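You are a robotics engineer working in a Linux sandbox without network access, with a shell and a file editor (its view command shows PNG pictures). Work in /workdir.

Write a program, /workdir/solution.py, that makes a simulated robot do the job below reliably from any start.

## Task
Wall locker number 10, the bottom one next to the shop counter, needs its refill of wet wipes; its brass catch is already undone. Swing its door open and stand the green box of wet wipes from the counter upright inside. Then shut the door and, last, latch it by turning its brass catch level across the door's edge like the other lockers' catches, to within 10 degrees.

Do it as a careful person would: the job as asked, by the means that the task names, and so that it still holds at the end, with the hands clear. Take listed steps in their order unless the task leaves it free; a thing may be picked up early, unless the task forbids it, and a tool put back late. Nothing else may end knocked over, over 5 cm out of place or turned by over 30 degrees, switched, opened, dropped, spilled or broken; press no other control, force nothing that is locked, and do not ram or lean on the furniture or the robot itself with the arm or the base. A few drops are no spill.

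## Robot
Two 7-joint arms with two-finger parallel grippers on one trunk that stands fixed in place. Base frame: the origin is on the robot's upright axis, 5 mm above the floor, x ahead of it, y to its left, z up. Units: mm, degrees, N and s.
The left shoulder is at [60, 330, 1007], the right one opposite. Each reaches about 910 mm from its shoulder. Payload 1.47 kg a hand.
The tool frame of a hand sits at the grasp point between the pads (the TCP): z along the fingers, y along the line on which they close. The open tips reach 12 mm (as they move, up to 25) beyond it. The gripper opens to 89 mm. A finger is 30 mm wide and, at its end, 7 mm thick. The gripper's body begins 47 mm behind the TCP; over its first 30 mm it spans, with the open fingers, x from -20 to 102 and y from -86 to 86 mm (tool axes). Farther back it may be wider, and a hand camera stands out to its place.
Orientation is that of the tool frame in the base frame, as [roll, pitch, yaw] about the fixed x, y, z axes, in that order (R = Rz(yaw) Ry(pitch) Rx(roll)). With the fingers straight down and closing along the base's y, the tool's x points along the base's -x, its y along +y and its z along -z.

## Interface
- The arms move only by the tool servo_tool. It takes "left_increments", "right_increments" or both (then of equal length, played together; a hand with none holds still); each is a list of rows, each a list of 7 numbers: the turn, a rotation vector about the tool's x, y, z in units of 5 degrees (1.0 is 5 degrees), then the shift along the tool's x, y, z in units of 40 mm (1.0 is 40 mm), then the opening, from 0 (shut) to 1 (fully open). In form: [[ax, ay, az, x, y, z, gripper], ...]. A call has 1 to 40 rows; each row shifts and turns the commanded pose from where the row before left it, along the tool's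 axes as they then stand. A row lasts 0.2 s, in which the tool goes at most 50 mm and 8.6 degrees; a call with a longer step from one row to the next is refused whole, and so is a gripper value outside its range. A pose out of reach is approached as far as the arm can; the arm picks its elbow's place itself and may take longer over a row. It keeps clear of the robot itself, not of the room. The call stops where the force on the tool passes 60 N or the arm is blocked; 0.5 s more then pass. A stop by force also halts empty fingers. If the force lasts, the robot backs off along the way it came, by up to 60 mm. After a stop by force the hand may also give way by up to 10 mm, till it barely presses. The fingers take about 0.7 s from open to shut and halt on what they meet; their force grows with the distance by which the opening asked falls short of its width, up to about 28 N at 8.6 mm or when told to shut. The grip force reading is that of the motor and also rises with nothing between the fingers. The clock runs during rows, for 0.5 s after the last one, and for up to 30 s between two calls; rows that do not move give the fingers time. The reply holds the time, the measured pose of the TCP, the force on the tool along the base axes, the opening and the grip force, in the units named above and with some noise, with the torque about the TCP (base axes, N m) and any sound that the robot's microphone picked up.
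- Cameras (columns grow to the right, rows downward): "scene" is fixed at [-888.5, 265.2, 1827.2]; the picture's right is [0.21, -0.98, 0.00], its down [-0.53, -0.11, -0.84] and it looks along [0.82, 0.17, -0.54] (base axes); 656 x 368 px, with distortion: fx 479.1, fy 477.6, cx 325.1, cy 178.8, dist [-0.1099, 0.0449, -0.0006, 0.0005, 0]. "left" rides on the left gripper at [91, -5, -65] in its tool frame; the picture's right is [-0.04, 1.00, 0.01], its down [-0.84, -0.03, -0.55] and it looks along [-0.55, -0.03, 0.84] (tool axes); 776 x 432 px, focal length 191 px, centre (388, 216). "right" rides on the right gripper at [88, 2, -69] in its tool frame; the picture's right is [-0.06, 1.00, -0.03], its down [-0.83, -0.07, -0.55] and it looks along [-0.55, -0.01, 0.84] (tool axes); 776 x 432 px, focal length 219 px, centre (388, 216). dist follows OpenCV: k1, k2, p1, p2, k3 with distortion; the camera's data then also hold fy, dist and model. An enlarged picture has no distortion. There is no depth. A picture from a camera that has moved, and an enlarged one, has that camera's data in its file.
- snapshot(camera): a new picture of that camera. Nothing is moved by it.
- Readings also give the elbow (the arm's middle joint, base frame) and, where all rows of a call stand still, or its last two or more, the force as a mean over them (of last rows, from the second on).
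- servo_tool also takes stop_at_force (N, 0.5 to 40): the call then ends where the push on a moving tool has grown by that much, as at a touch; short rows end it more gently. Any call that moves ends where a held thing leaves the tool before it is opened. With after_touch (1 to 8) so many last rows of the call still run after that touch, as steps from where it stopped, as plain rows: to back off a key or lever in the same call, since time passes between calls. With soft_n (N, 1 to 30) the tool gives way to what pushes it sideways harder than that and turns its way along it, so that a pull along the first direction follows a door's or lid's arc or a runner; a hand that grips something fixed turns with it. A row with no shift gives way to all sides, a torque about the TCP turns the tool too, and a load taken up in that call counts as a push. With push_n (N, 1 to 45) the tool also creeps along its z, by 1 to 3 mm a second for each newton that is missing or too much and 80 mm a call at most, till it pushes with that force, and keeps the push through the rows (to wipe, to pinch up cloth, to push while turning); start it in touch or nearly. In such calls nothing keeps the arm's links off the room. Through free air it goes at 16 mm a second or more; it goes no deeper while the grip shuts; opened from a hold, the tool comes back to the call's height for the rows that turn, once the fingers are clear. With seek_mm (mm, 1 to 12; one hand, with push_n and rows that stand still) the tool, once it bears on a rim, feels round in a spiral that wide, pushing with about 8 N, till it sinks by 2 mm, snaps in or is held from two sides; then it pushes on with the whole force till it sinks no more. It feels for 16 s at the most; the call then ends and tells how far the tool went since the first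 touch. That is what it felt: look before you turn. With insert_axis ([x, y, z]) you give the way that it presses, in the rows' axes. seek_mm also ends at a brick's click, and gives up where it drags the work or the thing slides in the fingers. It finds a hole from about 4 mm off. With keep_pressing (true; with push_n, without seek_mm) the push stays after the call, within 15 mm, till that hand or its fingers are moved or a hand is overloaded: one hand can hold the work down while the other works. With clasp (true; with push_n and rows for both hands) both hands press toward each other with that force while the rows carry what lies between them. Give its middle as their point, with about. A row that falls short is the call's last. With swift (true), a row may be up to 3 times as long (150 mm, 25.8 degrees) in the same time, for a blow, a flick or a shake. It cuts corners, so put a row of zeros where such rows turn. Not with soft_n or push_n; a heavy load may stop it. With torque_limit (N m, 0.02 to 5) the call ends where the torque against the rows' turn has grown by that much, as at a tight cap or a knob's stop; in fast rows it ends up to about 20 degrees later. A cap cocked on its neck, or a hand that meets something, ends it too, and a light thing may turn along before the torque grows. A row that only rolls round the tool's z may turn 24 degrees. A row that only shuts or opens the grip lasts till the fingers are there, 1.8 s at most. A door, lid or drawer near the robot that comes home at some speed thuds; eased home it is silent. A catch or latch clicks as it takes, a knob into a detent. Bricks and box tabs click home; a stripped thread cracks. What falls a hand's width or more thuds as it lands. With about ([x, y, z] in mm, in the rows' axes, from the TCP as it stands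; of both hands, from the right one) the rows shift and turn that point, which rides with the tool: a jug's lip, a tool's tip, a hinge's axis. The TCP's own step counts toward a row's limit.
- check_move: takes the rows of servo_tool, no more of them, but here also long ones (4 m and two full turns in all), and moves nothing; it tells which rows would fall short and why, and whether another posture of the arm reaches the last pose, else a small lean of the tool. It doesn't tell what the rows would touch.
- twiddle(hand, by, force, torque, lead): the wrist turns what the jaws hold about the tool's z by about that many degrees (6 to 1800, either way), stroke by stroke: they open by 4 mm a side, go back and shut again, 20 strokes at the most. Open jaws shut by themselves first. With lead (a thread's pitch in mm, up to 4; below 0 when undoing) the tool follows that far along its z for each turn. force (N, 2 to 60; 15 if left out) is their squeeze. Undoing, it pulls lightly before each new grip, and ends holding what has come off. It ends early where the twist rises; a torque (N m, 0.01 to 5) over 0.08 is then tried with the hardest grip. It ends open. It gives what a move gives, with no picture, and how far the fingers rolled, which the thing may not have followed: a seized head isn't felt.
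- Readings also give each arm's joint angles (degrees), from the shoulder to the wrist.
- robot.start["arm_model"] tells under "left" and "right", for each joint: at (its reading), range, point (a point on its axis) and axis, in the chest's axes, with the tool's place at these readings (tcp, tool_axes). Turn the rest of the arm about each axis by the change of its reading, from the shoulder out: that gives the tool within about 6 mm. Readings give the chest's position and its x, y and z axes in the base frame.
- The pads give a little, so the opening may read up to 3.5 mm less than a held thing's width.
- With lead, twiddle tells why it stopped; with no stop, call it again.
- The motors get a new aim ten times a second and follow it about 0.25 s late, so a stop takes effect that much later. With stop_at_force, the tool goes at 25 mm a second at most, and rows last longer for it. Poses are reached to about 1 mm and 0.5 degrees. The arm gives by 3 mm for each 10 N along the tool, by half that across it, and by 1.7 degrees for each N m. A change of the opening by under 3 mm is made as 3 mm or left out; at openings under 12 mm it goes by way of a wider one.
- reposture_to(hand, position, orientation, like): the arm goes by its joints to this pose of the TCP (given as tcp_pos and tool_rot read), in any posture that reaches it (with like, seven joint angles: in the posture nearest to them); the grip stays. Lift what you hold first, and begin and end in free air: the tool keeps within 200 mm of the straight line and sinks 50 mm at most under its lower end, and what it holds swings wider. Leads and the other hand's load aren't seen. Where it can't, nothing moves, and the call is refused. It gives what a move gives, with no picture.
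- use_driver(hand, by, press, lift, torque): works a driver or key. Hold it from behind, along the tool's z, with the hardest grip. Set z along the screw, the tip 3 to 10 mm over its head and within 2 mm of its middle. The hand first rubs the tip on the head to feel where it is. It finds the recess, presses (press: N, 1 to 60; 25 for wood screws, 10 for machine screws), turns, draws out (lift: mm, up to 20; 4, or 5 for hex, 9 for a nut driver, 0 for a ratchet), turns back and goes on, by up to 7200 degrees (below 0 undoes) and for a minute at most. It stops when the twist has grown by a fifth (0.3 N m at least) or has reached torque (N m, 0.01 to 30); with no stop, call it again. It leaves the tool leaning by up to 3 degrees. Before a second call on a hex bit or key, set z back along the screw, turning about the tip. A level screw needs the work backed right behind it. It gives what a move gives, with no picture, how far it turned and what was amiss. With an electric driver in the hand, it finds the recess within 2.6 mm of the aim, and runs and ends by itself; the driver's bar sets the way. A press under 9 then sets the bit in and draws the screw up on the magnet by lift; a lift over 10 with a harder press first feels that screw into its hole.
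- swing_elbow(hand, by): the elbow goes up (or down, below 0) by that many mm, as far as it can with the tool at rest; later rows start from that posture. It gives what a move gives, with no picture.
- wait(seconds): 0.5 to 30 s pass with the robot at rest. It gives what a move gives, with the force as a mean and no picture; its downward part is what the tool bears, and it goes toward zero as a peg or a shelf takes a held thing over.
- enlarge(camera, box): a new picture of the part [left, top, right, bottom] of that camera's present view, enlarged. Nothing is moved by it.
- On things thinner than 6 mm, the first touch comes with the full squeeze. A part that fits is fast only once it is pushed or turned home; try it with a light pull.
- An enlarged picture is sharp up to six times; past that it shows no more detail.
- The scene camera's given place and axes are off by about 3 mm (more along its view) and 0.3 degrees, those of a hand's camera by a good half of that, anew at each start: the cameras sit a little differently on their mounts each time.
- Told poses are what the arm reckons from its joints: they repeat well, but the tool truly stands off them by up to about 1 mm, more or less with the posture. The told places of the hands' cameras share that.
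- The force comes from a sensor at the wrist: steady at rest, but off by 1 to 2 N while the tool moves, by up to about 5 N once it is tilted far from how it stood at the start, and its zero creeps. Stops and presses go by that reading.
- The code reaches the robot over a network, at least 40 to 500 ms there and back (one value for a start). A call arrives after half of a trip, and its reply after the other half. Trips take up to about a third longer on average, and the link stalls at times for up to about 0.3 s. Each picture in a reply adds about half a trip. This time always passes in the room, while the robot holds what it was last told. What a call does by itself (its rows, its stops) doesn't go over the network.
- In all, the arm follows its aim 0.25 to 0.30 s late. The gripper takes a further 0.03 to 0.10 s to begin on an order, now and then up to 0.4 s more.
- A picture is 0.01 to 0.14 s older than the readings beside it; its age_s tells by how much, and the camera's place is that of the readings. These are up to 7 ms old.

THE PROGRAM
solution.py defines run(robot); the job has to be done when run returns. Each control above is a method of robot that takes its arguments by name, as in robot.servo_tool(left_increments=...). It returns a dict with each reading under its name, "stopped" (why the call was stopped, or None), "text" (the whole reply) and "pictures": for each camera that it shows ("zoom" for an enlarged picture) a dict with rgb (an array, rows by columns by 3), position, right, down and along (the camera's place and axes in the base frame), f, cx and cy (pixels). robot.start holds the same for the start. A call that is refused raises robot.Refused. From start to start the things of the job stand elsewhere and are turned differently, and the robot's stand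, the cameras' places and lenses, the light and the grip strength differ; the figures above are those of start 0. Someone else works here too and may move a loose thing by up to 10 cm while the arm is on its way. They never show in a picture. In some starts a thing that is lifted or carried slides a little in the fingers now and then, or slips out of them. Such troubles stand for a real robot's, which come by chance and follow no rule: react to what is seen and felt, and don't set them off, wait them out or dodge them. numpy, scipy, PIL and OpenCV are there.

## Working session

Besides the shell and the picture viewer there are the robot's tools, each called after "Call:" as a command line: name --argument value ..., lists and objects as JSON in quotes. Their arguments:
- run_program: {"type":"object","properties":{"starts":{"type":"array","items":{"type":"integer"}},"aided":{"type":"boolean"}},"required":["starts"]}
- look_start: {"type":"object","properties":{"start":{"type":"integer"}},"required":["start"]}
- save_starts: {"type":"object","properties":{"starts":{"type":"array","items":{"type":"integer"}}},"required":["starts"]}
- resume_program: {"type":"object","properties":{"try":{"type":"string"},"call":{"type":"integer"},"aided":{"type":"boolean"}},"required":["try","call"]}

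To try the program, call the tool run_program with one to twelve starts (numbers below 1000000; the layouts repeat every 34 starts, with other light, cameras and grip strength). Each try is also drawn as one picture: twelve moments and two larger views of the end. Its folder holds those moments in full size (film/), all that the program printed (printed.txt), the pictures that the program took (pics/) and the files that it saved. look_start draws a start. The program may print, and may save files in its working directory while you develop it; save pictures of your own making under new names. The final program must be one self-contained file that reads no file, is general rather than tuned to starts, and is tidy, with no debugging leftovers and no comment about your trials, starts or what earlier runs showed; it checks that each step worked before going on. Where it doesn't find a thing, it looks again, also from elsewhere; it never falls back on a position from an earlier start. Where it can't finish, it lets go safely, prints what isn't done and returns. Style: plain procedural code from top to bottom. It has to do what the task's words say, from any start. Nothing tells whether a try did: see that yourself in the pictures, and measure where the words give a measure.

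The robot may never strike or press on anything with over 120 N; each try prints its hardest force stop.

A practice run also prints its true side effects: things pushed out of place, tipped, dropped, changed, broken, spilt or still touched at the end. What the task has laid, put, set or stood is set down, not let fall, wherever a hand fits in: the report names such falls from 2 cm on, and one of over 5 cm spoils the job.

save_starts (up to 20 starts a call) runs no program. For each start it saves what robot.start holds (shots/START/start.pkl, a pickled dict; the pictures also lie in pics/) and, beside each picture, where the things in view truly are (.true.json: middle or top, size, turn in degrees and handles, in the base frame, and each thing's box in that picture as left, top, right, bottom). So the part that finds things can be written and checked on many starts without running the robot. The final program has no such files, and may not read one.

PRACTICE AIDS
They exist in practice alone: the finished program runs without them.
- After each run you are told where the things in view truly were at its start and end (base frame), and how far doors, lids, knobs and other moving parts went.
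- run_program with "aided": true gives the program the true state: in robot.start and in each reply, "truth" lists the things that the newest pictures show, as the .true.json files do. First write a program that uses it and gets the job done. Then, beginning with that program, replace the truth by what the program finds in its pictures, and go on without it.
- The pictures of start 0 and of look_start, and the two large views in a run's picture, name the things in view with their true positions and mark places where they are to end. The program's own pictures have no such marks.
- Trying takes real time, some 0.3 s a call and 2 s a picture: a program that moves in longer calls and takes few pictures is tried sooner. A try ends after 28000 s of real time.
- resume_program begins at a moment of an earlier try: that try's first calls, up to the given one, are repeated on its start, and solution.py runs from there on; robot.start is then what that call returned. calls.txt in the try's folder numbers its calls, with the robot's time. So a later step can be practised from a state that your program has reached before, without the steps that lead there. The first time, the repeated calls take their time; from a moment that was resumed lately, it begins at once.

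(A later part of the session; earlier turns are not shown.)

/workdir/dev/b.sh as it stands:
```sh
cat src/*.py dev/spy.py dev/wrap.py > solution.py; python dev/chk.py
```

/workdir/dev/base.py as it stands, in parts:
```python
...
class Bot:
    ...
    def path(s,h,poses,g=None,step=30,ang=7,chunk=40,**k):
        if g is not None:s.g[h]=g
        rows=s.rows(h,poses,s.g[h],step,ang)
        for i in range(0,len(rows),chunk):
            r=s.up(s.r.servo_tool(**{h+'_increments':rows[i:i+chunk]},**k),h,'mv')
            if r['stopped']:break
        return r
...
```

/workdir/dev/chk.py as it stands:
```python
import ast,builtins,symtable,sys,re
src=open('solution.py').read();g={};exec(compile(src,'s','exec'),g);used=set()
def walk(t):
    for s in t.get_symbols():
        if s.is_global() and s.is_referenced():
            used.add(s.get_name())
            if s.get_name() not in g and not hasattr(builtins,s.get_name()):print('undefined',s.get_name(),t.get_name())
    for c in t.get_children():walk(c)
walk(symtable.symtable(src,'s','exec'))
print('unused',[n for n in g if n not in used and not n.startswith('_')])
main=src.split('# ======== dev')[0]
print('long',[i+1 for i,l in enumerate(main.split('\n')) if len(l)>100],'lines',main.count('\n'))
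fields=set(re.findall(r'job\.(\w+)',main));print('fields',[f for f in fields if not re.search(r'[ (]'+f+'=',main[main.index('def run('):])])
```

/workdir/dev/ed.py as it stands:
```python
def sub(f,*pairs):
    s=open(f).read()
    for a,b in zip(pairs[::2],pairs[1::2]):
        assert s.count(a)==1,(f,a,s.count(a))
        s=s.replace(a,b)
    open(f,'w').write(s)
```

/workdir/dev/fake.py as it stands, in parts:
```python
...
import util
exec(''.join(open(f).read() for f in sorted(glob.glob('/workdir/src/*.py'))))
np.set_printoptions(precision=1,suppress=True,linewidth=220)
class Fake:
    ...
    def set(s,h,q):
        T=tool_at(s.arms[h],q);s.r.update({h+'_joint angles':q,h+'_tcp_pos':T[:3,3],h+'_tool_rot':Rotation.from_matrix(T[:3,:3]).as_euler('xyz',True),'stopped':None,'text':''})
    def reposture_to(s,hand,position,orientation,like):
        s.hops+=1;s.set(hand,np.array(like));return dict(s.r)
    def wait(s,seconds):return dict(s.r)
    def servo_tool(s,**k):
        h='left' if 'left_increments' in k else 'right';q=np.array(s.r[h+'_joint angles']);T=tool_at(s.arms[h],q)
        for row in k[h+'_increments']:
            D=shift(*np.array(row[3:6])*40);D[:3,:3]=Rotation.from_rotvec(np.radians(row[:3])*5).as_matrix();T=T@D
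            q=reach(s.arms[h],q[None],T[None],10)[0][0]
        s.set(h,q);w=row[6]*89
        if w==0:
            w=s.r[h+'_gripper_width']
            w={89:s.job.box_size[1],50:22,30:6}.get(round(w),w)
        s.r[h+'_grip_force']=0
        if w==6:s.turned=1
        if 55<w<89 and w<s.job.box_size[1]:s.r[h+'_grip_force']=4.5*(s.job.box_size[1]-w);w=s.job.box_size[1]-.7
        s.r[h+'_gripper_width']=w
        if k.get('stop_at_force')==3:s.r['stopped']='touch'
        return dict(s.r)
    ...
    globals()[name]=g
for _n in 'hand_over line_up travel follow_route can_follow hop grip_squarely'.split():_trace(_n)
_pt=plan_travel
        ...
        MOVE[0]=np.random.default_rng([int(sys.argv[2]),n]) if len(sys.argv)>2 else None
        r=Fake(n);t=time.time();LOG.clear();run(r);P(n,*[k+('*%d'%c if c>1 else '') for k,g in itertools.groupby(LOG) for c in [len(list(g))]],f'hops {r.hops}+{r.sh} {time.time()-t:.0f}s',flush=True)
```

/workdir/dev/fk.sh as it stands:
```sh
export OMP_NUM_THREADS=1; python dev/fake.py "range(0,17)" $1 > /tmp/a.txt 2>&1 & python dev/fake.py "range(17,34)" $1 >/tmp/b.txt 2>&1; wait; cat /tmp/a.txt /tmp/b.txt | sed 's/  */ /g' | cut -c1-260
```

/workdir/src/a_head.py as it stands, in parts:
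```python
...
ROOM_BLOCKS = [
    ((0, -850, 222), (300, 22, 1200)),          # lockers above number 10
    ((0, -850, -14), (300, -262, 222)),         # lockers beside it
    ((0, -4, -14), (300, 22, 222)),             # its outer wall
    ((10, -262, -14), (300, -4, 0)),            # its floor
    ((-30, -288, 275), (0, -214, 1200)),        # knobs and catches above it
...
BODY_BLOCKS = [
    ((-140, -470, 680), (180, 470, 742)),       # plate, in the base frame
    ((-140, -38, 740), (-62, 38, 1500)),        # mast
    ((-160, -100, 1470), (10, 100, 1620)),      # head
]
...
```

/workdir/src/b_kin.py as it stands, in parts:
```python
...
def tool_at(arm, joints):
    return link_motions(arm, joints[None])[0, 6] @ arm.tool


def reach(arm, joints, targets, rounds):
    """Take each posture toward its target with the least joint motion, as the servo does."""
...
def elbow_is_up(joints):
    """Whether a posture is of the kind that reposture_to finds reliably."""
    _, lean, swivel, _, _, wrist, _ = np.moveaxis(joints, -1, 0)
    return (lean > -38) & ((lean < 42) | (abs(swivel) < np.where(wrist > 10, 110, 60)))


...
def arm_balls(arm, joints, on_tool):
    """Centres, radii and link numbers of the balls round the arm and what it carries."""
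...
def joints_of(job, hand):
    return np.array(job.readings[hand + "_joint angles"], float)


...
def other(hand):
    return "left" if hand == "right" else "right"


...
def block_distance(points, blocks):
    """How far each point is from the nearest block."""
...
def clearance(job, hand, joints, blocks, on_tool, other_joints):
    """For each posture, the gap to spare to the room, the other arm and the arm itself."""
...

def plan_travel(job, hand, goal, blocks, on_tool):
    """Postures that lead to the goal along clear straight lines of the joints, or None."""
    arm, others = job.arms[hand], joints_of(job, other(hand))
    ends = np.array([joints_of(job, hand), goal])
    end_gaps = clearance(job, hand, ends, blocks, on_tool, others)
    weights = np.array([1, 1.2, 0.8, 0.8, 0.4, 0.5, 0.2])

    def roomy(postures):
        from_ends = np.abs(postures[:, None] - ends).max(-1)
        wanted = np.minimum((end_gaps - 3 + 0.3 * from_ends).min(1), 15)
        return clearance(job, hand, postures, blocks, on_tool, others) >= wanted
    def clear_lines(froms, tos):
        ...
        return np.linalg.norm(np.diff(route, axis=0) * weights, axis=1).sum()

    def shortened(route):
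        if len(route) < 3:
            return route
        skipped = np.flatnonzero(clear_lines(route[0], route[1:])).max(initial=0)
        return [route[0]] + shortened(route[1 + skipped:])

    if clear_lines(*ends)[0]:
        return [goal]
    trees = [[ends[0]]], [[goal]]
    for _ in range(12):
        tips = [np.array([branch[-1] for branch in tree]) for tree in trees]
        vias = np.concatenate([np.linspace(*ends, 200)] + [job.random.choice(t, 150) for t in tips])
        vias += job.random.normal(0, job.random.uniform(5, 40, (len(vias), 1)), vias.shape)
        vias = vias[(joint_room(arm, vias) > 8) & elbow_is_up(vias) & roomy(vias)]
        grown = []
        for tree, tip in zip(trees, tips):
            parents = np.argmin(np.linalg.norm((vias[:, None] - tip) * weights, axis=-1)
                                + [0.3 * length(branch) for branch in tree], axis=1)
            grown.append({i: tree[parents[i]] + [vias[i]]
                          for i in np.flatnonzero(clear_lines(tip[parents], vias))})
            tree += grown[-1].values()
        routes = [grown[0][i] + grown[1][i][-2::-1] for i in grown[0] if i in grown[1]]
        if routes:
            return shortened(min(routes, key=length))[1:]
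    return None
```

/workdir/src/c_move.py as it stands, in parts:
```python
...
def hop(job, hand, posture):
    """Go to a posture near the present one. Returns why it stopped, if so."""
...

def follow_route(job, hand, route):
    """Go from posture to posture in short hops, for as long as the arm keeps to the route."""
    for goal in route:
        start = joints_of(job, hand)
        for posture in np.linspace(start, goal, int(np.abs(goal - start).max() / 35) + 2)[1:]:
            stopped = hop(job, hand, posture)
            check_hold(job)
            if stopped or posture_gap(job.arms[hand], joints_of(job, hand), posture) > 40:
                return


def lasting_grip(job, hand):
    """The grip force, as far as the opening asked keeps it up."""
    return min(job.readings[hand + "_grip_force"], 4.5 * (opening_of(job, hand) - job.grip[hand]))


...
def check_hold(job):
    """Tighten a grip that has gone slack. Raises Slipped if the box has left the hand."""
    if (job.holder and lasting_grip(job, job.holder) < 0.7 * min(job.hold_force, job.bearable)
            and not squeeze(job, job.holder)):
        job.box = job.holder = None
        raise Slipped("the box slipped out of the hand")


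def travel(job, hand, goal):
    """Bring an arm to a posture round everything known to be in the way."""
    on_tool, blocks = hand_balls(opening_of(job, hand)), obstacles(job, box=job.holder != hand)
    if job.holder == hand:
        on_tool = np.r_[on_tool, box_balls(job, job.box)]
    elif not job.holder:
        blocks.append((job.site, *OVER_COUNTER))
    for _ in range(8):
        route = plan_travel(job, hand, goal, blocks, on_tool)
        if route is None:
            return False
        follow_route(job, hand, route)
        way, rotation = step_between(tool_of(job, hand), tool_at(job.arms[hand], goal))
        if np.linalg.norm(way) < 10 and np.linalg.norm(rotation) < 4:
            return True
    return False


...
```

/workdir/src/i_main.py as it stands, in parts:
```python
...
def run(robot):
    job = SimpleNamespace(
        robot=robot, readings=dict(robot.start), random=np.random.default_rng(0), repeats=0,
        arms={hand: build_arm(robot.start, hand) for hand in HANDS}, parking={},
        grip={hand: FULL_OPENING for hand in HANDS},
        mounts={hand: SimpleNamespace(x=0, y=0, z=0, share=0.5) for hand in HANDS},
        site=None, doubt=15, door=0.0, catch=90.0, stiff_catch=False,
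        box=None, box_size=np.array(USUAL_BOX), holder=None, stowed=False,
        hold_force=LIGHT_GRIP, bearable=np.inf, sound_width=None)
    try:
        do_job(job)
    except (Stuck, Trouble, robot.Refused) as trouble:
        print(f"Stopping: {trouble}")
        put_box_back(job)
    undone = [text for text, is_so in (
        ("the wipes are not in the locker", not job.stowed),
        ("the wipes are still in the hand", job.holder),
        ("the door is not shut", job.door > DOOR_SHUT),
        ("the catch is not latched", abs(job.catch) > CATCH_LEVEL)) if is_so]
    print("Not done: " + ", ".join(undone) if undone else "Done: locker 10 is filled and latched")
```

```bash
cd /workdir && grep -B3 -A2 -E 'dev ([2-9][0-9]|1[0-9][0-9]) ' runs/02[3-7]*/log.txt | cut -c6-190
```

```text
023_start104/log.txt-  #151 servo l t240 n2 p[ -83.1 -227.4   78.2] F[-1.6  0.5 -0.9] T[  0 -23  -9] w30.5/0.1 door=-0.0 catch=90.0
023_start104/log.txt-> travel left
023_start104/log.txt-  #152 repos l t242 dev 1 p[ -91.  -198.7  119.3] F[-1.4  0.1 -0.6] T[  3 -17  -8] w30.5/0.0 door=-0.0 catch=90.0
023_start104/log.txt:  #153 repos l t244 dev 45 p[ -90.8 -276.9  129.4] F[-1.4  0.4 -0.6] T[  2 -11  -8] w30.5/0.0 door=-0.0 catch=90.0
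023_start104/log.txt-> can_follow left
023_start104/log.txt-< can_follow FALSE

023_start116/log.txt-> line_up a place to look from 89.0
023_start116/log.txt-> travel left
023_start116/log.txt-  #1 repos l t5 dev 11 p[-443.5  109.3  259.3] F[ 0.1 -0.   0.2] T[2 3 0] w88.8/0.1 door=0.0 catch=90.0
023_start116/log.txt:  #2 repos l t6 dev 24 p[-643.9  218.9  272.1] F[ 0.   0.4 -0.1] T[-5  1  0] w88.8/0.0 door=0.0 catch=90.0
023_start116/log.txt-  #3 repos l t8 dev 2 p[-848.1  192.6  279. ] F[-0.1  0.   0. ] T[ 1 -1 -1] w88.8/0.1 door=0.0 catch=90.0
023_start116/log.txt-> travel right

024_start119/log.txt-  #123 servo l t213 n2 p[ -41.8 -159.4   94.9] F[-0.1 -0.7  0.7] T[ 2  9 10] w49.6/0.0 door=84.9 catch=90.0
024_start119/log.txt-> travel left
024_start119/log.txt-  #124 repos l t215 dev 14 p[ -46.9 -265.9   -3.3] F[ 0.  -0.4  0.6] T[4 9 6] w49.6/0.1 door=84.9 catch=90.0
024_start119/log.txt:  #125 repos l t216 dev 27 p[-120.4 -352.8 -104.5] F[-0.1 -0.2  0.1] T[3 3 2] w49.6/0.0 door=84.9 catch=90.0
024_start119/log.txt-  #126 repos l t218 dev 2 p[ -98.8 -415.2  -43.1] F[-0.3 -0.5  0.6] T[10  2  3] w49.6/0.0 door=84.9 catch=90.0
024_start119/log.txt-  #127 repos l t220 dev 3 p[ -96.7 -384.4   81. ] F[-0.   0.1  0.9] T[9 5 0] w49.6/0.0 door=84.9 catch=90.0

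024_start126/log.txt-  #179 repos l t260 dev 0 p[-740.   119.3    5.6] F[ 0.2  0.1 -0.5] T[ 1 -1  1] w88.8/0.1 door=0.0 catch=0.0
024_start126/log.txt-  #180 repos l t262 dev 1 p[-525.3  116.   -16.8] F[ 0.9 -0.1 -1. ] T[7 2 7] w88.8/0.0 door=0.0 catch=0.0
024_start126/log.txt-  #181 repos l t264 dev 0 p[-320.7  -25.6   12.4] F[ 0.8 -0.5 -0.7] T[ 7 -3 12] w88.8/0.1 door=0.0 catch=0.0
024_start126/log.txt:  #182 repos l t267 dev 76 p[-244.5 -228.9   85.4] F[ 1.9 -0.6 -1.1] T[ -1 -18  11] w88.8/0.2 door=0.0 catch=0.0
024_start126/log.txt-> can_follow left
024_start126/log.txt-< line_up left 39  7

027_start176/log.txt-  #204 repos l t330 dev 3 p[-795.5  211.1  215.9] F[-0.6  0.1  0.5] T[-2 -4 -6] w88.9/0.1 door=0.0 catch=-0.0
027_start176/log.txt-  #205 repos l t332 dev 3 p[-621.8  247.7  189.4] F[-0.9  0.2  0.2] T[ -1  -5 -12] w88.9/0.1 door=0.0 catch=-0.0
027_start176/log.txt-  #206 repos l t333 dev 5 p[-435.   178.2  163.2] F[-1.2  0.7  0. ] T[  2  -4 -23] w88.9/0.0 door=0.0 catch=-0.0
027_start176/log.txt:  #207 repos l t335 dev 26 p[-291.5    5.1  130.5] F[-1.8  1.2 -0.5] T[  7  -6 -32] w88.9/0.0 door=0.0 catch=-0.0
027_start176/log.txt:  #208 repos l t339 dev 173 p[-246.3 -229.4   86.8] F[-2.5  1.6 -0.8] T[  5  -4 -26] w88.9/0.0 door=0.0 catch=-0.0
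027_start176/log.txt-> can_follow left
027_start176/log.txt-< line_up left 43  7

027_start190/log.txt-  #167 repos l t270 dev 1 p[-894.1  116.4  -27.7] F[ 0.  -0.5 -1.2] T[11 -5  6] w88.8/0.0 door=-0.0 catch=0.0
027_start190/log.txt-  #168 repos l t272 dev 13 p[-831.   224.3   63.5] F[ 0.4 -0.6 -0.7] T[13  3  9] w88.8/0.0 door=-0.0 catch=0.0
027_start190/log.txt-  #169 repos l t273 dev 5 p[-616.7  219.5   92. ] F[ 0.6 -0.5 -0.7] T[ 9  0 13] w88.8/0.0 door=-0.0 catch=0.0
027_start190/log.txt:  #170 repos l t275 dev 51 p[-378.1   62.3  106.8] F[ 0.4 -0.3 -0.9] T[ 6 -8  7] w88.8/0.1 door=-0.0 catch=0.0
027_start190/log.txt-  #171 repos l t278 dev 0 p[-298.2  -48.3   92.5] F[ 0.4 -0.3 -0.3] T[ 1 -4  8] w88.8/0.0 door=-0.0 catch=0.0
027_start190/log.txt-  #172 repos l t279 dev 2 p[-245.8 -230.8   86.8] F[ 0.4 -0.4 -0.4] T[-3 -6  9] w88.8/0.1 door=-0.0 catch=0.0
```

```bash
cd /workdir && export OMP_NUM_THREADS=1 OPENBLAS_NUM_THREADS=1 && cp -r src /tmp/src_028 && python - <<'EOF'
import sys;sys.path.insert(0,'dev')
from ed import sub
sub('src/b_kin.py',
'''def plan_travel(job, hand, goal, blocks, on_tool):
    """Postures that lead to the goal along clear straight lines of the joints, or None."""
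''','''def in_hops(route):
    """The postures of a route after its first, with more of them where they lie far apart."""
    return [posture for start, goal in zip(route, route[1:])
            for posture in np.linspace(start, goal, int(np.abs(goal - start).max() / 35) + 2)[1:]]


def stays_clear(job, hand, hops, blocks, on_tool):
    """Whether the arm keeps clear on these hops, also where the servo places the elbow itself."""
    arm, track = job.arms[hand], [hops[-1], joints_of(job, hand)]
    for posture in hops:
        for joints in np.linspace(track[-1], posture, 11)[1:]:
            if not elbow_is_up(posture):
                (joints,), _ = reach(arm, track[-1][None], tool_at(arm, joints)[None], 10)
            track.append(joints)
    gaps = clearance(job, hand, np.array(track), blocks, on_tool, joints_of(job, other(hand)))
    return gaps.min() > min(*gaps[:2], 5) - 5


def plan_travel(job, hand, goal, blocks, on_tool):
    """Hops that lead to the goal along clear straight lines of the joints, or None."""
''',
'''    if clear_lines(*ends)[0]:
        return [goal]
''','''    if clear_lines(*ends)[0] and stays_clear(job, hand, in_hops(ends), blocks, on_tool):
        return in_hops(ends)
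''',
'''        if routes:
            return shortened(min(routes, key=length))[1:]
''','''        for route in sorted(routes, key=length)[:10]:
            for hops in (in_hops(shortened(route)), in_hops(route)):
                if stays_clear(job, hand, hops, blocks, on_tool):
                    return hops
''')
s=open('src/c_move.py').read()
a=s.index('def follow_route');b=s.index('def lasting_grip')
open('src/c_move.py','w').write(s[:a]+s[b:])
sub('src/c_move.py',
'''        route = plan_travel(job, hand, goal, blocks, on_tool)
        if route is None:
            return False
        follow_route(job, hand, route)
''','''        hops = plan_travel(job, hand, goal, blocks, on_tool)
        if hops is None:
            return False
        stopped = None
        while hops and not stopped and stays_clear(job, hand, hops, blocks, on_tool):
            stopped = hop(job, hand, hops.pop(0))
            check_hold(job)
''')
sub('dev/fake.py',' follow_route','',
"        s.set(h,q);w=row[6]*89","        s.set(h,q);w=row[6]*89",
"            q=reach(s.arms[h],q[None],T[None],10)[0][0]\n","            q=reach(s.arms[h],q[None],T[None],10)[0][0];s.chk(h,q[None])\n",
"        s.hops+=1;","        s.chk(hand,np.linspace(s.r[hand+'_joint angles'],like,12));s.hops+=1;",
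"    def wait(s,","    worst=99\n    def chk(s,h,q):\n        c,r,l=arm_balls(s.arms[h],q,np.zeros((0,4)));s.worst=min(s.worst,(block_distance(c[:,l>0],[(s.job.site,*b) for b in ROOM_BLOCKS]+[(np.eye(4),*b) for b in BODY_BLOCKS])-r[l>0]).min())\n    def wait(s,",
"f'hops {r.hops}","f'gap {r.worst:.0f} hops {r.hops}",
"glob.glob('/workdir/src/*.py')","glob.glob(__import__('os').environ.get('SRC','/workdir/src')+'/*.py')")
EOF
for S in /tmp/src_028 src; do for seed in 1 2 3; do SRC=$S python dev/fake.py "[0,6,8,10,20,24]" $seed 10 2>&1 | sed 's/  */ /g; s/Done: locker 10 is filled and latched/OK/; s/ from:[lr][0-9]*//g; s/ box:[lr][0-9]*//g; s/ HO[0-9]*[ud]//g' | cut -c1-220; done; echo; done
```

```text
0 sl0 knob:l48 knob:l48 !travel !can_follow catch:l67 catch:l86 OK gap 18 hops 80+37 6s
6 sl0 knob:r63 knob:r69 !travel catch:r59 catch:r72 OK gap -8 hops 74+22 8s
8 sl14 knob:r59 knob:r65 !travel*3 catch:r31 catch:r41 OK gap 0 hops 67+27 6s
10 sl0 knob:r46 knob:r62 !travel catch:r51 catch:r71 OK gap 57 hops 63+16 6s
20 sl0 knob:r68 knob:r64 !travel*4 catch:r38 catch:r41 OK gap 32 hops 45+36 6s
24 sl0 knob:r61 knob:r59 catch:r31 catch:r35 OK gap 68 hops 61+0 5s
0 sl0 !can_follow !travel knob:l46 knob:l45 !travel*6 catch:l68 catch:l83 OK gap -22 hops 59+94 6s
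6 sl-7 !can_follow knob:r63 knob:r66 !travel catch:r50 catch:r59 OK gap -13 hops 86+31 7s
8 sl14 knob:r59 knob:r61 catch:r31 catch:r36 OK gap 73 hops 69+0 6s
10 sl0 knob:r48 knob:r60 !travel catch:r53 catch:r69 OK gap 24 hops 67+23 6s
20 sl0 knob:r63 knob:r64 catch:r30 catch:r42 OK gap 29 hops 55+1 6s
24 sl0 knob:r61 knob:r59 catch:r30 catch:r34 OK gap 60 hops 68+0 4s
0 sl0 !travel knob:l50 knob:l47 catch:l65 catch:l85 OK gap 6 hops 69+27 7s
6 sl0 knob:r55 knob:r64 catch:r55 !travel catch:r77 OK gap 16 hops 85+20 7s
8 sl14 knob:r66 knob:r63 catch:r33 catch:r46 OK gap 10 hops 53+9 6s
10 sl0 knob:r46 knob:r61 catch:r50 catch:r79 OK gap 38 hops 66+15 6s
20 sl0 knob:r66 knob:r62 catch:r39 catch:r40 OK gap -2 hops 54+6 6s
24 sl0 knob:r61 knob:r60 catch:r32 catch:r36 OK gap 63 hops 67+0 6s

0 sl0 knob:l48 knob:l48 catch:l66 catch:l84 OK gap 18 hops 88+16 7s
6 sl0 knob:r64 knob:r64 catch:r54 catch:r72 OK gap 13 hops 81+4 8s
8 sl14 knob:r59 knob:r65 catch:r29 catch:r45 OK gap 30 hops 69+2 8s
10 sl0 knob:r46 knob:r62 catch:r51 catch:r71 OK gap 29 hops 60+10 6s
20 sl0 knob:r68 knob:r64 catch:r27 catch:r51 OK gap 57 hops 56+3 6s
24 sl0 knob:r61 knob:r59 catch:r31 catch:r35 OK gap 68 hops 61+0 5s
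0 sl0 !can_follow knob:l47 knob:l45 catch:l65 !can_follow catch:l85 OK gap 22 hops 63+31 6s
6 sl-7 knob:r66 knob:r66 catch:r57 catch:r59 OK gap 6 hops 72+12 10s
8 sl14 knob:r59 knob:r61 catch:r31 catch:r36 OK gap 73 hops 69+0 7s
10 sl0 knob:r48 knob:r60 catch:r53 catch:r70 OK gap 30 hops 64+8 7s
20 sl0 knob:r63 knob:r64 catch:r30 catch:r42 OK gap 29 hops 55+1 6s
24 sl0 knob:r61 knob:r59 catch:r30 catch:r34 OK gap 60 hops 68+0 5s
0 sl0 !can_follow knob:l50 
 go_to_start l [-31 -50 5 139 72 116 81.] [-24 -79 -21 151 149 -36 10.] gaps [29.9 19.1] noroom [29.9 29.9] other [ 35 -19 -15 113 -114 -68 93.]
 !travel 
 go_to_start l [-31 -50 5 139 72 116 81.] [-24 -79 -21 151 149 -36 10.] gaps [29.9 19.1] noroom [29.9 29.9] other [ 20 -20 0 70 0 130 -124.]
 !travel*3 knob:l47 catch:l63 catch:l83 OK gap 23 hops 93+14 10s
6 sl0 knob:r55 knob:r64 catch:r55 catch:r77 OK gap 21 hops 86+5 12s
8 sl14 knob:r66 knob:r63 catch:r33 catch:r46 OK gap 33 hops 54+7 7s
10 sl0 knob:r46 knob:r61 catch:r50 catch:r76 OK gap 42 hops 61+15 7s
20 sl0 knob:r66 knob:r62 catch:r39 catch:r41 OK gap 26 hops 52+6 6s
24 sl0 knob:r61 knob:r60 catch:r32 catch:r36 OK gap 63 hops 67+0 6s
```

```bash
cd /workdir && export OMP_NUM_THREADS=1 OPENBLAS_NUM_THREADS=1 && sh dev/b.sh; grep -l -i -E 'slipped|approach_box FALSE' runs/*/log.txt runs/*/printed.txt | tr '\n' ' '; ls runs | wc -l
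```

```text
undefined y top
undefined place top
unused []
long [] lines 1488
fields []
runs/011_start4/log.txt runs/012_start3/log.txt runs/013_start11/log.txt runs/013_start8/log.txt runs/015_start0/log.txt runs/015_start12/log.txt runs/018_start0/log.txt runs/020_start106/log.txt runs/011_start4/printed.txt runs/012_start3/printed.txt runs/013_start11/printed.txt runs/013_start8/printed.txt runs/015_start0/printed.txt runs/015_start12/printed.txt runs/018_start0/printed.txt runs/020_start106/printed.txt 67
```

Call:
run_program --starts '[224,204,210,229,232,234]' --aided true

```text
start 224: the program ran to its end; ended at 295 s after 173 calls; force stops 0; side effects: none; picture: runs/030_start224/film.png
truly, at the start (base frame, mm): locker ten door middle [431.0, -600.0, 1146.0], turned to 0.0 degrees (shut 0.0, open 88.0); wet wipes box middle [752.0, -362.0, 944.0], turned -154.0 degrees; locker ten catch middle [286.0, -601.0, 1174.0], turned to 90.0 degrees (shut 0.0, open 90.0); locker seven catch middle [295.0, -600.0, 1405.0], turned to -0.0 degrees (shut 0.0, open 90.0); locker eight door middle [142.0, -629.0, 1386.0], turned to 0.0 degrees (shut 0.0, open 88.0); locker seven door middle [431.0, -600.0, 1386.0], turned to 0.0 degrees (shut 0.0, open 88.0); locker eight catch middle [6.0, -629.0, 1405.0], turned to -0.0 degrees (shut 0.0, open 90.0); locker eleven door middle [142.0, -629.0, 1146.0], turned to 0.0 degrees (shut 0.0, open 88.0)
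truly, at the end (base frame, mm): locker ten door middle [431.0, -600.0, 1146.0], turned to -0.0 degrees (shut 0.0, open 88.0); locker ten catch middle [295.0, -600.0, 1165.0], turned to -0.0 degrees (shut 0.0, open 90.0); locker eleven door middle [142.0, -629.0, 1146.0], turned to 0.0 degrees (shut 0.0, open 88.0); locker seven catch middle [295.0, -600.0, 1405.0], turned to -0.0 degrees (shut 0.0, open 90.0); locker seven door middle [431.0, -600.0, 1386.0], turned to 0.0 degrees (shut 0.0, open 88.0); locker eleven catch middle [6.0, -629.0, 1165.0], turned to -0.0 degrees (shut 0.0, open 90.0); locker eight door middle [142.0, -629.0, 1386.0], turned to 0.0 degrees (shut 0.0, open 88.0)
truly, parts that move: locker ten door turns from 0 (shut) to 88 (open) degrees: 0 at the start, 0 to 84.4 on the way, -0 at the end; locker ten catch turns from 0 (shut) to 90 (open) degrees: 90 at the start, -0 to 90 on the way, -0 at the end; locker seven catch turns from 0 (shut) to 90 (open) degrees: -0 at the start, -0 to -0 on the way, -0 at the end; locker eight door turns from 0 (shut) to 88 (open) degrees: 0 at the start, 0 to 0 on the way, 0 at the end; locker seven door turns from 0 (shut) to 88 (open) degrees: 0 at the start, 0 to 0 on the way, 0 at the end; locker eight catch turns from 0 (shut) to 90 (open) degrees: -0 at the start, -0 to -0 on the way, -0 at the end; locker eleven door turns from 0 (shut) to 88 (open) degrees: 0 at the start, 0 to 0 on the way, 0 at the end; locker eleven catch turns from 0 (shut) to 90 (open) degrees: -0 at the start, -0 to -0 on the way, -0 at the end
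> pick_up_box | > hand_over | > hand_over | > turn_catch | Done: locker 10 is filled and latched

start 204: the program ran to its end; ended at 303 s after 181 calls; force stops 0; side effects: none; picture: runs/030_start204/film.png
truly, at the start (base frame, mm): locker ten door middle [294.0, 670.0, 1141.0], turned to 0.0 degrees (shut 0.0, open 88.0); wet wipes box middle [-23.0, 852.0, 937.0], turned 70.0 degrees; locker ten catch middle [377.0, 551.0, 1170.0], turned to 90.0 degrees (shut 0.0, open 90.0); locker seven door middle [294.0, 670.0, 1381.0], turned to 0.0 degrees (shut 0.0, open 88.0); locker seven catch middle [371.0, 558.0, 1401.0], turned to -0.0 degrees (shut 0.0, open 90.0); locker eight door middle [483.0, 449.0, 1381.0], turned to 0.0 degrees (shut 0.0, open 88.0); locker four door middle [294.0, 670.0, 1621.0], turned to 0.0 degrees (shut 0.0, open 88.0); locker eleven door middle [483.0, 449.0, 1141.0], turned to 0.0 degrees (shut 0.0, open 88.0); locker eleven catch middle [560.0, 338.0, 1161.0], turned to -0.0 degrees (shut 0.0, open 90.0); locker eight catch middle [560.0, 338.0, 1401.0], turned to -0.0 degrees (shut 0.0, open 90.0); coconut cologne bottle middle [549.0, -292.0, 1280.0], turned -123.0 degrees; locker nine door middle [672.0, 229.0, 1381.0], turned to 0.0 degrees (shut 0.0, open 88.0); coconut cologne bottle middle [499.0, -337.0, 1280.0], turned -128.0 degrees; locker twelve door middle [672.0, 229.0, 1141.0], turned to 0.0 degrees (shut 0.0, open 88.0)
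truly, at the end (base frame, mm): locker ten door middle [294.0, 670.0, 1141.0], turned to -0.0 degrees (shut 0.0, open 88.0); locker ten catch middle [371.0, 558.0, 1161.0], turned to 3.3 degrees (shut 0.0, open 90.0); locker eight door middle [483.0, 449.0, 1381.0], turned to 0.0 degrees (shut 0.0, open 88.0); locker eleven door middle [483.0, 449.0, 1141.0], turned to 0.0 degrees (shut 0.0, open 88.0); locker seven catch middle [371.0, 558.0, 1401.0], turned to -0.0 degrees (shut 0.0, open 90.0); locker eight catch middle [560.0, 338.0, 1401.0], turned to -0.0 degrees (shut 0.0, open 90.0); locker seven door middle [294.0, 670.0, 1381.0], turned to 0.0 degrees (shut 0.0, open 88.0); locker eleven catch middle [560.0, 338.0, 1161.0], turned to -0.0 degrees (shut 0.0, open 90.0); locker five door middle [483.0, 449.0, 1621.0], turned to 0.0 degrees (shut 0.0, open 88.0); locker nine door middle [672.0, 229.0, 1381.0], turned to 0.0 degrees (shut 0.0, open 88.0); locker twelve door middle [672.0, 229.0, 1141.0], turned to 0.0 degrees (shut 0.0, open 88.0); locker four door middle [294.0, 670.0, 1621.0], turned to 0.0 degrees (shut 0.0, open 88.0)
truly, parts that move: locker ten door turns from 0 (shut) to 88 (open) degrees: 0 at the start, 0 to 84.7 on the way, -0 at the end; locker ten catch turns from 0 (shut) to 90 (open) degrees: 90 at the start, 3.3 to 90 on the way, 3.3 at the end; locker seven door turns from 0 (shut) to 88 (open) degrees: 0 at the start, 0 to 0 on the way, 0 at the end; locker seven catch turns from 0 (shut) to 90 (open) degrees: -0 at the start, -0 to -0 on the way, -0 at the end; locker eight door turns from 0 (shut) to 88 (open) degrees: 0 at the start, 0 to 0 on the way, 0 at the end; locker four door turns from 0 (shut) to 88 (open) degrees: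 0 at the start, 0 to 0 on the way, 0 at the end; locker eleven door turns from 0 (shut) to 88 (open) degrees: 0 at the start, 0 to 0 on the way, 0 at the end; locker eleven catch turns from 0 (shut) to 90 (open) degrees: -0 at the start, -0 to -0 on the way, -0 at the end
> pick_up_box | > hand_over | > hand_over | > turn_catch | Done: locker 10 is filled and latched

start 210: the program ran to its end; ended at 314 s after 202 calls; force stops 0; side effects: none; picture: runs/030_start210/film.png
truly, at the start (base frame, mm): locker ten door middle [289.0, -649.0, 1146.0], turned to 0.0 degrees (shut 0.0, open 88.0); wet wipes box middle [634.0, -640.0, 938.0], turned -173.0 degrees; locker ten catch middle [146.0, -630.0, 1175.0], turned to 90.0 degrees (shut 0.0, open 90.0); locker seven door middle [289.0, -649.0, 1386.0], turned to 0.0 degrees (shut 0.0, open 88.0); locker seven catch middle [155.0, -630.0, 1406.0], turned to -0.0 degrees (shut 0.0, open 90.0); locker eight door middle [0.0, -639.0, 1386.0], turned to 0.0 degrees (shut 0.0, open 88.0); locker eleven door middle [0.0, -639.0, 1146.0], turned to 0.0 degrees (shut 0.0, open 88.0); locker four door middle [289.0, -649.0, 1626.0], turned to 0.0 degrees (shut 0.0, open 88.0)
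truly, at the end (base frame, mm): locker ten door middle [289.0, -649.0, 1146.0], turned to 0.0 degrees (shut 0.0, open 88.0); locker ten catch middle [155.0, -630.0, 1166.0], turned to -0.0 degrees (shut 0.0, open 90.0); locker eleven door middle [0.0, -639.0, 1146.0], turned to 0.0 degrees (shut 0.0, open 88.0); locker seven catch middle [155.0, -630.0, 1406.0], turned to -0.0 degrees (shut 0.0, open 90.0); locker seven door middle [289.0, -649.0, 1386.0], turned to 0.0 degrees (shut 0.0, open 88.0); locker eleven catch middle [-135.0, -620.0, 1166.0], turned to -0.0 degrees (shut 0.0, open 90.0); locker eight door middle [0.0, -639.0, 1386.0], turned to 0.0 degrees (shut 0.0, open 88.0)
truly, parts that move: locker ten door turns from 0 (shut) to 88 (open) degrees: 0 at the start, 0 to 84.3 on the way, 0 at the end; locker ten catch turns from 0 (shut) to 90 (open) degrees: 90 at the start, -0 to 90 on the way, -0 at the end; locker seven door turns from 0 (shut) to 88 (open) degrees: 0 at the start, 0 to 0 on the way, 0 at the end; locker seven catch turns from 0 (shut) to 90 (open) degrees: -0 at the start, -0 to -0 on the way, -0 at the end; locker eight door turns from 0 (shut) to 88 (open) degrees: 0 at the start, 0 to 0 on the way, 0 at the end; locker eleven door turns from 0 (shut) to 88 (open) degrees: 0 at the start, 0 to 0 on the way, 0 at the end; locker four door turns from 0 (shut) to 88 (open) degrees: 0 at the start, 0 to 0 on the way, 0 at the end; card reader cancel key slides from 0 (shut) to 2 (open) mm: -0 at the start, -0 to -0 on the way, -0 at the end
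> pick_up_box | > hand_over | > hand_over | > turn_catch | < can_follow FALSE | < can_follow FALSE | < can_follow FALSE | Done: locker 10 is filled and latched

start 229: the program ran to its end; ended at 288 s after 157 calls; force stops 0; side effects: none; picture: runs/030_start229/film.png
truly, at the start (base frame, mm): locker ten door middle [543.0, -234.0, 1154.0], turned to 0.0 degrees (shut 0.0, open 88.0); wet wipes box middle [656.0, 245.0, 951.0], turned 42.0 degrees; locker ten catch middle [428.0, -324.0, 1182.0], turned to 90.0 degrees (shut 0.0, open 90.0); locker seven catch middle [435.0, -317.0, 1413.0], turned to -0.0 degrees (shut 0.0, open 90.0); locker eight door middle [333.0, -434.0, 1394.0], turned to 0.0 degrees (shut 0.0, open 88.0); locker eleven door middle [333.0, -434.0, 1154.0], turned to 0.0 degrees (shut 0.0, open 88.0); locker seven door middle [543.0, -234.0, 1394.0], turned to 0.0 degrees (shut 0.0, open 88.0); locker eleven catch middle [225.0, -518.0, 1173.0], turned to -0.0 degrees (shut 0.0, open 90.0); locker eight catch middle [225.0, -518.0, 1413.0], turned to -0.0 degrees (shut 0.0, open 90.0); locker five door middle [333.0, -434.0, 1634.0], turned to 0.0 degrees (shut 0.0, open 88.0); locker four catch middle [435.0, -317.0, 1653.0], turned to -0.0 degrees (shut 0.0, open 90.0); locker nine door middle [123.0, -635.0, 1394.0], turned to 0.0 degrees (shut 0.0, open 88.0); locker twelve door middle [123.0, -635.0, 1154.0], turned to 0.0 degrees (shut 0.0, open 88.0); locker four door middle [543.0, -234.0, 1634.0], turned to 0.0 degrees (shut 0.0, open 88.0)
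truly, at the end (base frame, mm): locker ten door middle [543.0, -234.0, 1154.0], turned to -0.0 degrees (shut 0.0, open 88.0); locker ten catch middle [435.0, -317.0, 1173.0], turned to -0.0 degrees (shut 0.0, open 90.0); locker eight door middle [333.0, -434.0, 1394.0], turned to 0.0 degrees (shut 0.0, open 88.0); locker seven catch middle [435.0, -317.0, 1413.0], turned to -0.0 degrees (shut 0.0, open 90.0); locker eleven door middle [333.0, -434.0, 1154.0], turned to 0.0 degrees (shut 0.0, open 88.0); locker eight catch middle [225.0, -518.0, 1413.0], turned to -0.0 degrees (shut 0.0, open 90.0); locker eleven catch middle [225.0, -518.0, 1173.0], turned to -0.0 degrees (shut 0.0, open 90.0); locker seven door middle [543.0, -234.0, 1394.0], turned to 0.0 degrees (shut 0.0, open 88.0); locker five door middle [333.0, -434.0, 1634.0], turned to 0.0 degrees (shut 0.0, open 88.0); locker nine door middle [123.0, -635.0, 1394.0], turned to 0.0 degrees (shut 0.0, open 88.0); locker four catch middle [435.0, -317.0, 1653.0], turned to -0.0 degrees (shut 0.0, open 90.0); locker twelve door middle [123.0, -635.0, 1154.0], turned to 0.0 degrees (shut 0.0, open 88.0); locker four door middle [543.0, -234.0, 1634.0], turned to 0.0 degrees (shut 0.0, open 88.0)
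truly, parts that move: locker ten door turns from 0 (shut) to 88 (open) degrees: 0 at the start, 0 to 84.7 on the way, -0 at the end; locker ten catch turns from 0 (shut) to 90 (open) degrees: 90 at the start, -0 to 90 on the way, -0 at the end; locker seven catch turns from 0 (shut) to 90 (open) degrees: -0 at the start, -0 to -0 on the way, -0 at the end; locker eight door turns from 0 (shut) to 88 (open) degrees: 0 at the start, 0 to 0 on the way, 0 at the end; locker eleven door turns from 0 (shut) to 88 (open) degrees: 0 at the start, 0 to 0 on the way, 0 at the end; locker seven door turns from 0 (shut) to 88 (open) degrees: 0 at the start, 0 to 0 on the way, 0 at the end; locker eleven catch turns from 0 (shut) to 90 (open) degrees: -0 at the start, -0 to -0 on the way, -0 at the end; locker eight catch turns from 0 (shut) to 90 (open) degrees: -0 at the start, -0 to -0 on the way, -0 at the end
> pick_up_box | < approach_box FALSE | > pick_up_box | > hand_over | > turn_catch | Done: locker 10 is filled and latched

start 232: the program ran to its end; ended at 369 s after 224 calls; force stops 0; side effects: none; picture: runs/030_start232/film.png
truly, at the start (base frame, mm): locker ten door middle [563.0, -176.0, 1146.0], turned to 0.0 degrees (shut 0.0, open 88.0); wet wipes box middle [691.0, 188.0, 940.0], turned 88.0 degrees; locker ten catch middle [459.0, -277.0, 1175.0], turned to 90.0 degrees (shut 0.0, open 90.0); locker seven catch middle [465.0, -270.0, 1406.0], turned to -0.0 degrees (shut 0.0, open 90.0); locker eight door middle [376.0, -398.0, 1386.0], turned to 0.0 degrees (shut 0.0, open 88.0); locker eleven door middle [376.0, -398.0, 1146.0], turned to 0.0 degrees (shut 0.0, open 88.0); locker seven door middle [563.0, -176.0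, 1386.0], turned to 0.0 degrees (shut 0.0, open 88.0); locker eleven catch middle [277.0, -492.0, 1166.0], turned to -0.0 degrees (shut 0.0, open 90.0); locker eight catch middle [277.0, -492.0, 1406.0], turned to -0.0 degrees (shut 0.0, open 90.0); locker five door middle [376.0, -398.0, 1626.0], turned to 0.0 degrees (shut 0.0, open 88.0); locker nine door middle [188.0, -619.0, 1386.0], turned to 0.0 degrees (shut 0.0, open 88.0); locker twelve door middle [188.0, -619.0, 1146.0], turned to 0.0 degrees (shut 0.0, open 88.0); locker four door middle [563.0, -176.0, 1626.0], turned to 0.0 degrees (shut 0.0, open 88.0)
truly, at the end (base frame, mm): locker ten door middle [563.0, -176.0, 1146.0], turned to 0.0 degrees (shut 0.0, open 88.0); locker ten catch middle [465.0, -270.0, 1166.0], turned to -0.0 degrees (shut 0.0, open 90.0); locker eight door middle [376.0, -398.0, 1386.0], turned to 0.0 degrees (shut 0.0, open 88.0); locker eleven door middle [376.0, -398.0, 1146.0], turned to 0.0 degrees (shut 0.0, open 88.0); locker eight catch middle [277.0, -492.0, 1406.0], turned to -0.0 degrees (shut 0.0, open 90.0); locker seven catch middle [465.0, -270.0, 1406.0], turned to -0.0 degrees (shut 0.0, open 90.0); locker eleven catch middle [277.0, -492.0, 1166.0], turned to -0.0 degrees (shut 0.0, open 90.0); locker seven door middle [563.0, -176.0, 1386.0], turned to 0.0 degrees (shut 0.0, open 88.0); locker nine door middle [188.0, -619.0, 1386.0], turned to 0.0 degrees (shut 0.0, open 88.0); locker five door middle [376.0, -398.0, 1626.0], turned to 0.0 degrees (shut 0.0, open 88.0); locker twelve door middle [188.0, -619.0, 1146.0], turned to 0.0 degrees (shut 0.0, open 88.0)
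truly, parts that move: locker ten door turns from 0 (shut) to 88 (open) degrees: 0 at the start, 0 to 84.6 on the way, 0 at the end; locker ten catch turns from 0 (shut) to 90 (open) degrees: 90 at the start, -0 to 90 on the way, -0 at the end; locker seven catch turns from 0 (shut) to 90 (open) degrees: -0 at the start, -0 to -0 on the way, -0 at the end; locker eight door turns from 0 (shut) to 88 (open) degrees: 0 at the start, 0 to 0 on the way, 0 at the end; locker eleven door turns from 0 (shut) to 88 (open) degrees: 0 at the start, 0 to 0 on the way, 0 at the end; locker seven door turns from 0 (shut) to 88 (open) degrees: 0 at the start, 0 to 0 on the way, 0 at the end; locker eleven catch turns from 0 (shut) to 90 (open) degrees: -0 at the start, -0 to -0 on the way, -0 at the end; locker eight catch turns from 0 (shut) to 90 (open) degrees: -0 at the start, -0 to -0 on the way, -0 at the end
> pick_up_box | < spot_box FALSE | < spot_box FALSE | Trying again: the box slipped out of the hand | > pick_up_box | < approach_box FALSE | > pick_up_box | < spot_box FALSE | < sight_box FALSE | < approach_box FALSE | > pick_up_box | < spot_box FALSE | < sight_box FALSE | < approach_box FALSE | > pick_up_box | < spot_box FALSE | > hand_over | < can_follow FALSE | > turn_catch | Done: locker 10 is filled and latched

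start 234: the program ran to its end; ended at 229 s after 142 calls; force stops 0; side effects: none; picture: runs/030_start234/film.png
truly, at the start (base frame, mm): locker ten door middle [626.0, 247.0, 1155.0], turned to 0.0 degrees (shut 0.0, open 88.0); wet wipes box middle [454.0, 611.0, 946.0], turned -140.0 degrees; locker ten catch middle [603.0, 104.0, 1184.0], turned to 90.0 degrees (shut 0.0, open 90.0); locker eight door middle [607.0, -42.0, 1395.0], turned to 0.0 degrees (shut 0.0, open 88.0); locker eleven door middle [607.0, -42.0, 1155.0], turned to 0.0 degrees (shut 0.0, open 88.0); locker seven catch middle [603.0, 113.0, 1415.0], turned to -0.0 degrees (shut 0.0, open 90.0); locker eleven catch middle [584.0, -177.0, 1175.0], turned to -0.0 degrees (shut 0.0, open 90.0); locker eight catch middle [584.0, -177.0, 1415.0], turned to -0.0 degrees (shut 0.0, open 90.0); locker seven door middle [626.0, 247.0, 1395.0], turned to 0.0 degrees (shut 0.0, open 88.0); locker nine door middle [588.0, -332.0, 1395.0], turned to 0.0 degrees (shut 0.0, open 88.0)
truly, at the end (base frame, mm): locker ten door middle [626.0, 247.0, 1155.0], turned to 0.0 degrees (shut 0.0, open 88.0); locker ten catch middle [603.0, 113.0, 1175.0], turned to 0.0 degrees (shut 0.0, open 90.0); strawberry cologne bottle middle [271.0, -625.0, 1294.0], turned -170.0 degrees; coconut cologne bottle middle [203.0, -621.0, 1294.0], turned 179.0 degrees; strawberry cologne bottle middle [340.0, -630.0, 1294.0], turned -171.0 degrees; coconut cologne bottle middle [136.0, -618.0, 1294.0], turned -167.0 degrees; strawberry cologne bottle middle [409.0, -634.0, 1294.0], turned -177.0 degrees; locker seven catch middle [603.0, 113.0, 1415.0], turned to -0.0 degrees (shut 0.0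, open 90.0); locker eleven door middle [607.0, -42.0, 1155.0], turned to 0.0 degrees (shut 0.0, open 88.0); locker seven door middle [626.0, 247.0, 1395.0], turned to 0.0 degrees (shut 0.0, open 88.0); coconut cologne bottle middle [200.0, -691.0, 1294.0], turned 163.0 degrees; locker nine catch middle [565.0, -466.0, 1415.0], turned to -0.0 degrees (shut 0.0, open 90.0); strawberry cologne bottle middle [335.0, -702.0, 1294.0], turned 173.0 degrees; coconut cologne bottle middle [69.0, -615.0, 1294.0], turned -172.0 degrees; talc cologne bottle middle [477.0, -640.0, 1294.0], turned -168.0 degrees; coconut cologne bottle middle [131.0, -686.0, 1294.0], turned -165.0 degrees
truly, parts that move: locker ten door turns from 0 (shut) to 88 (open) degrees: 0 at the start, 0 to 84.7 on the way, 0 at the end; locker ten catch turns from 0 (shut) to 90 (open) degrees: 90 at the start, -0 to 90 on the way, 0 at the end; locker eight door turns from 0 (shut) to 88 (open) degrees: 0 at the start, 0 to 0 on the way, 0 at the end; locker eleven door turns from 0 (shut) to 88 (open) degrees: 0 at the start, 0 to 0 on the way, 0 at the end; locker seven catch turns from 0 (shut) to 90 (open) degrees: -0 at the start, -0 to -0 on the way, -0 at the end; locker eleven catch turns from 0 (shut) to 90 (open) degrees: -0 at the start, -0 to -0 on the way, -0 at the end; locker eight catch turns from 0 (shut) to 90 (open) degrees: -0 at the start, -0 to -0 on the way, -0 at the end; locker seven door turns from 0 (shut) to 88 (open) degrees: 0 at the start, 0 to 0 on the way, 0 at the end
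> pick_up_box | > hand_over | > turn_catch | Done: locker 10 is filled and latched
```

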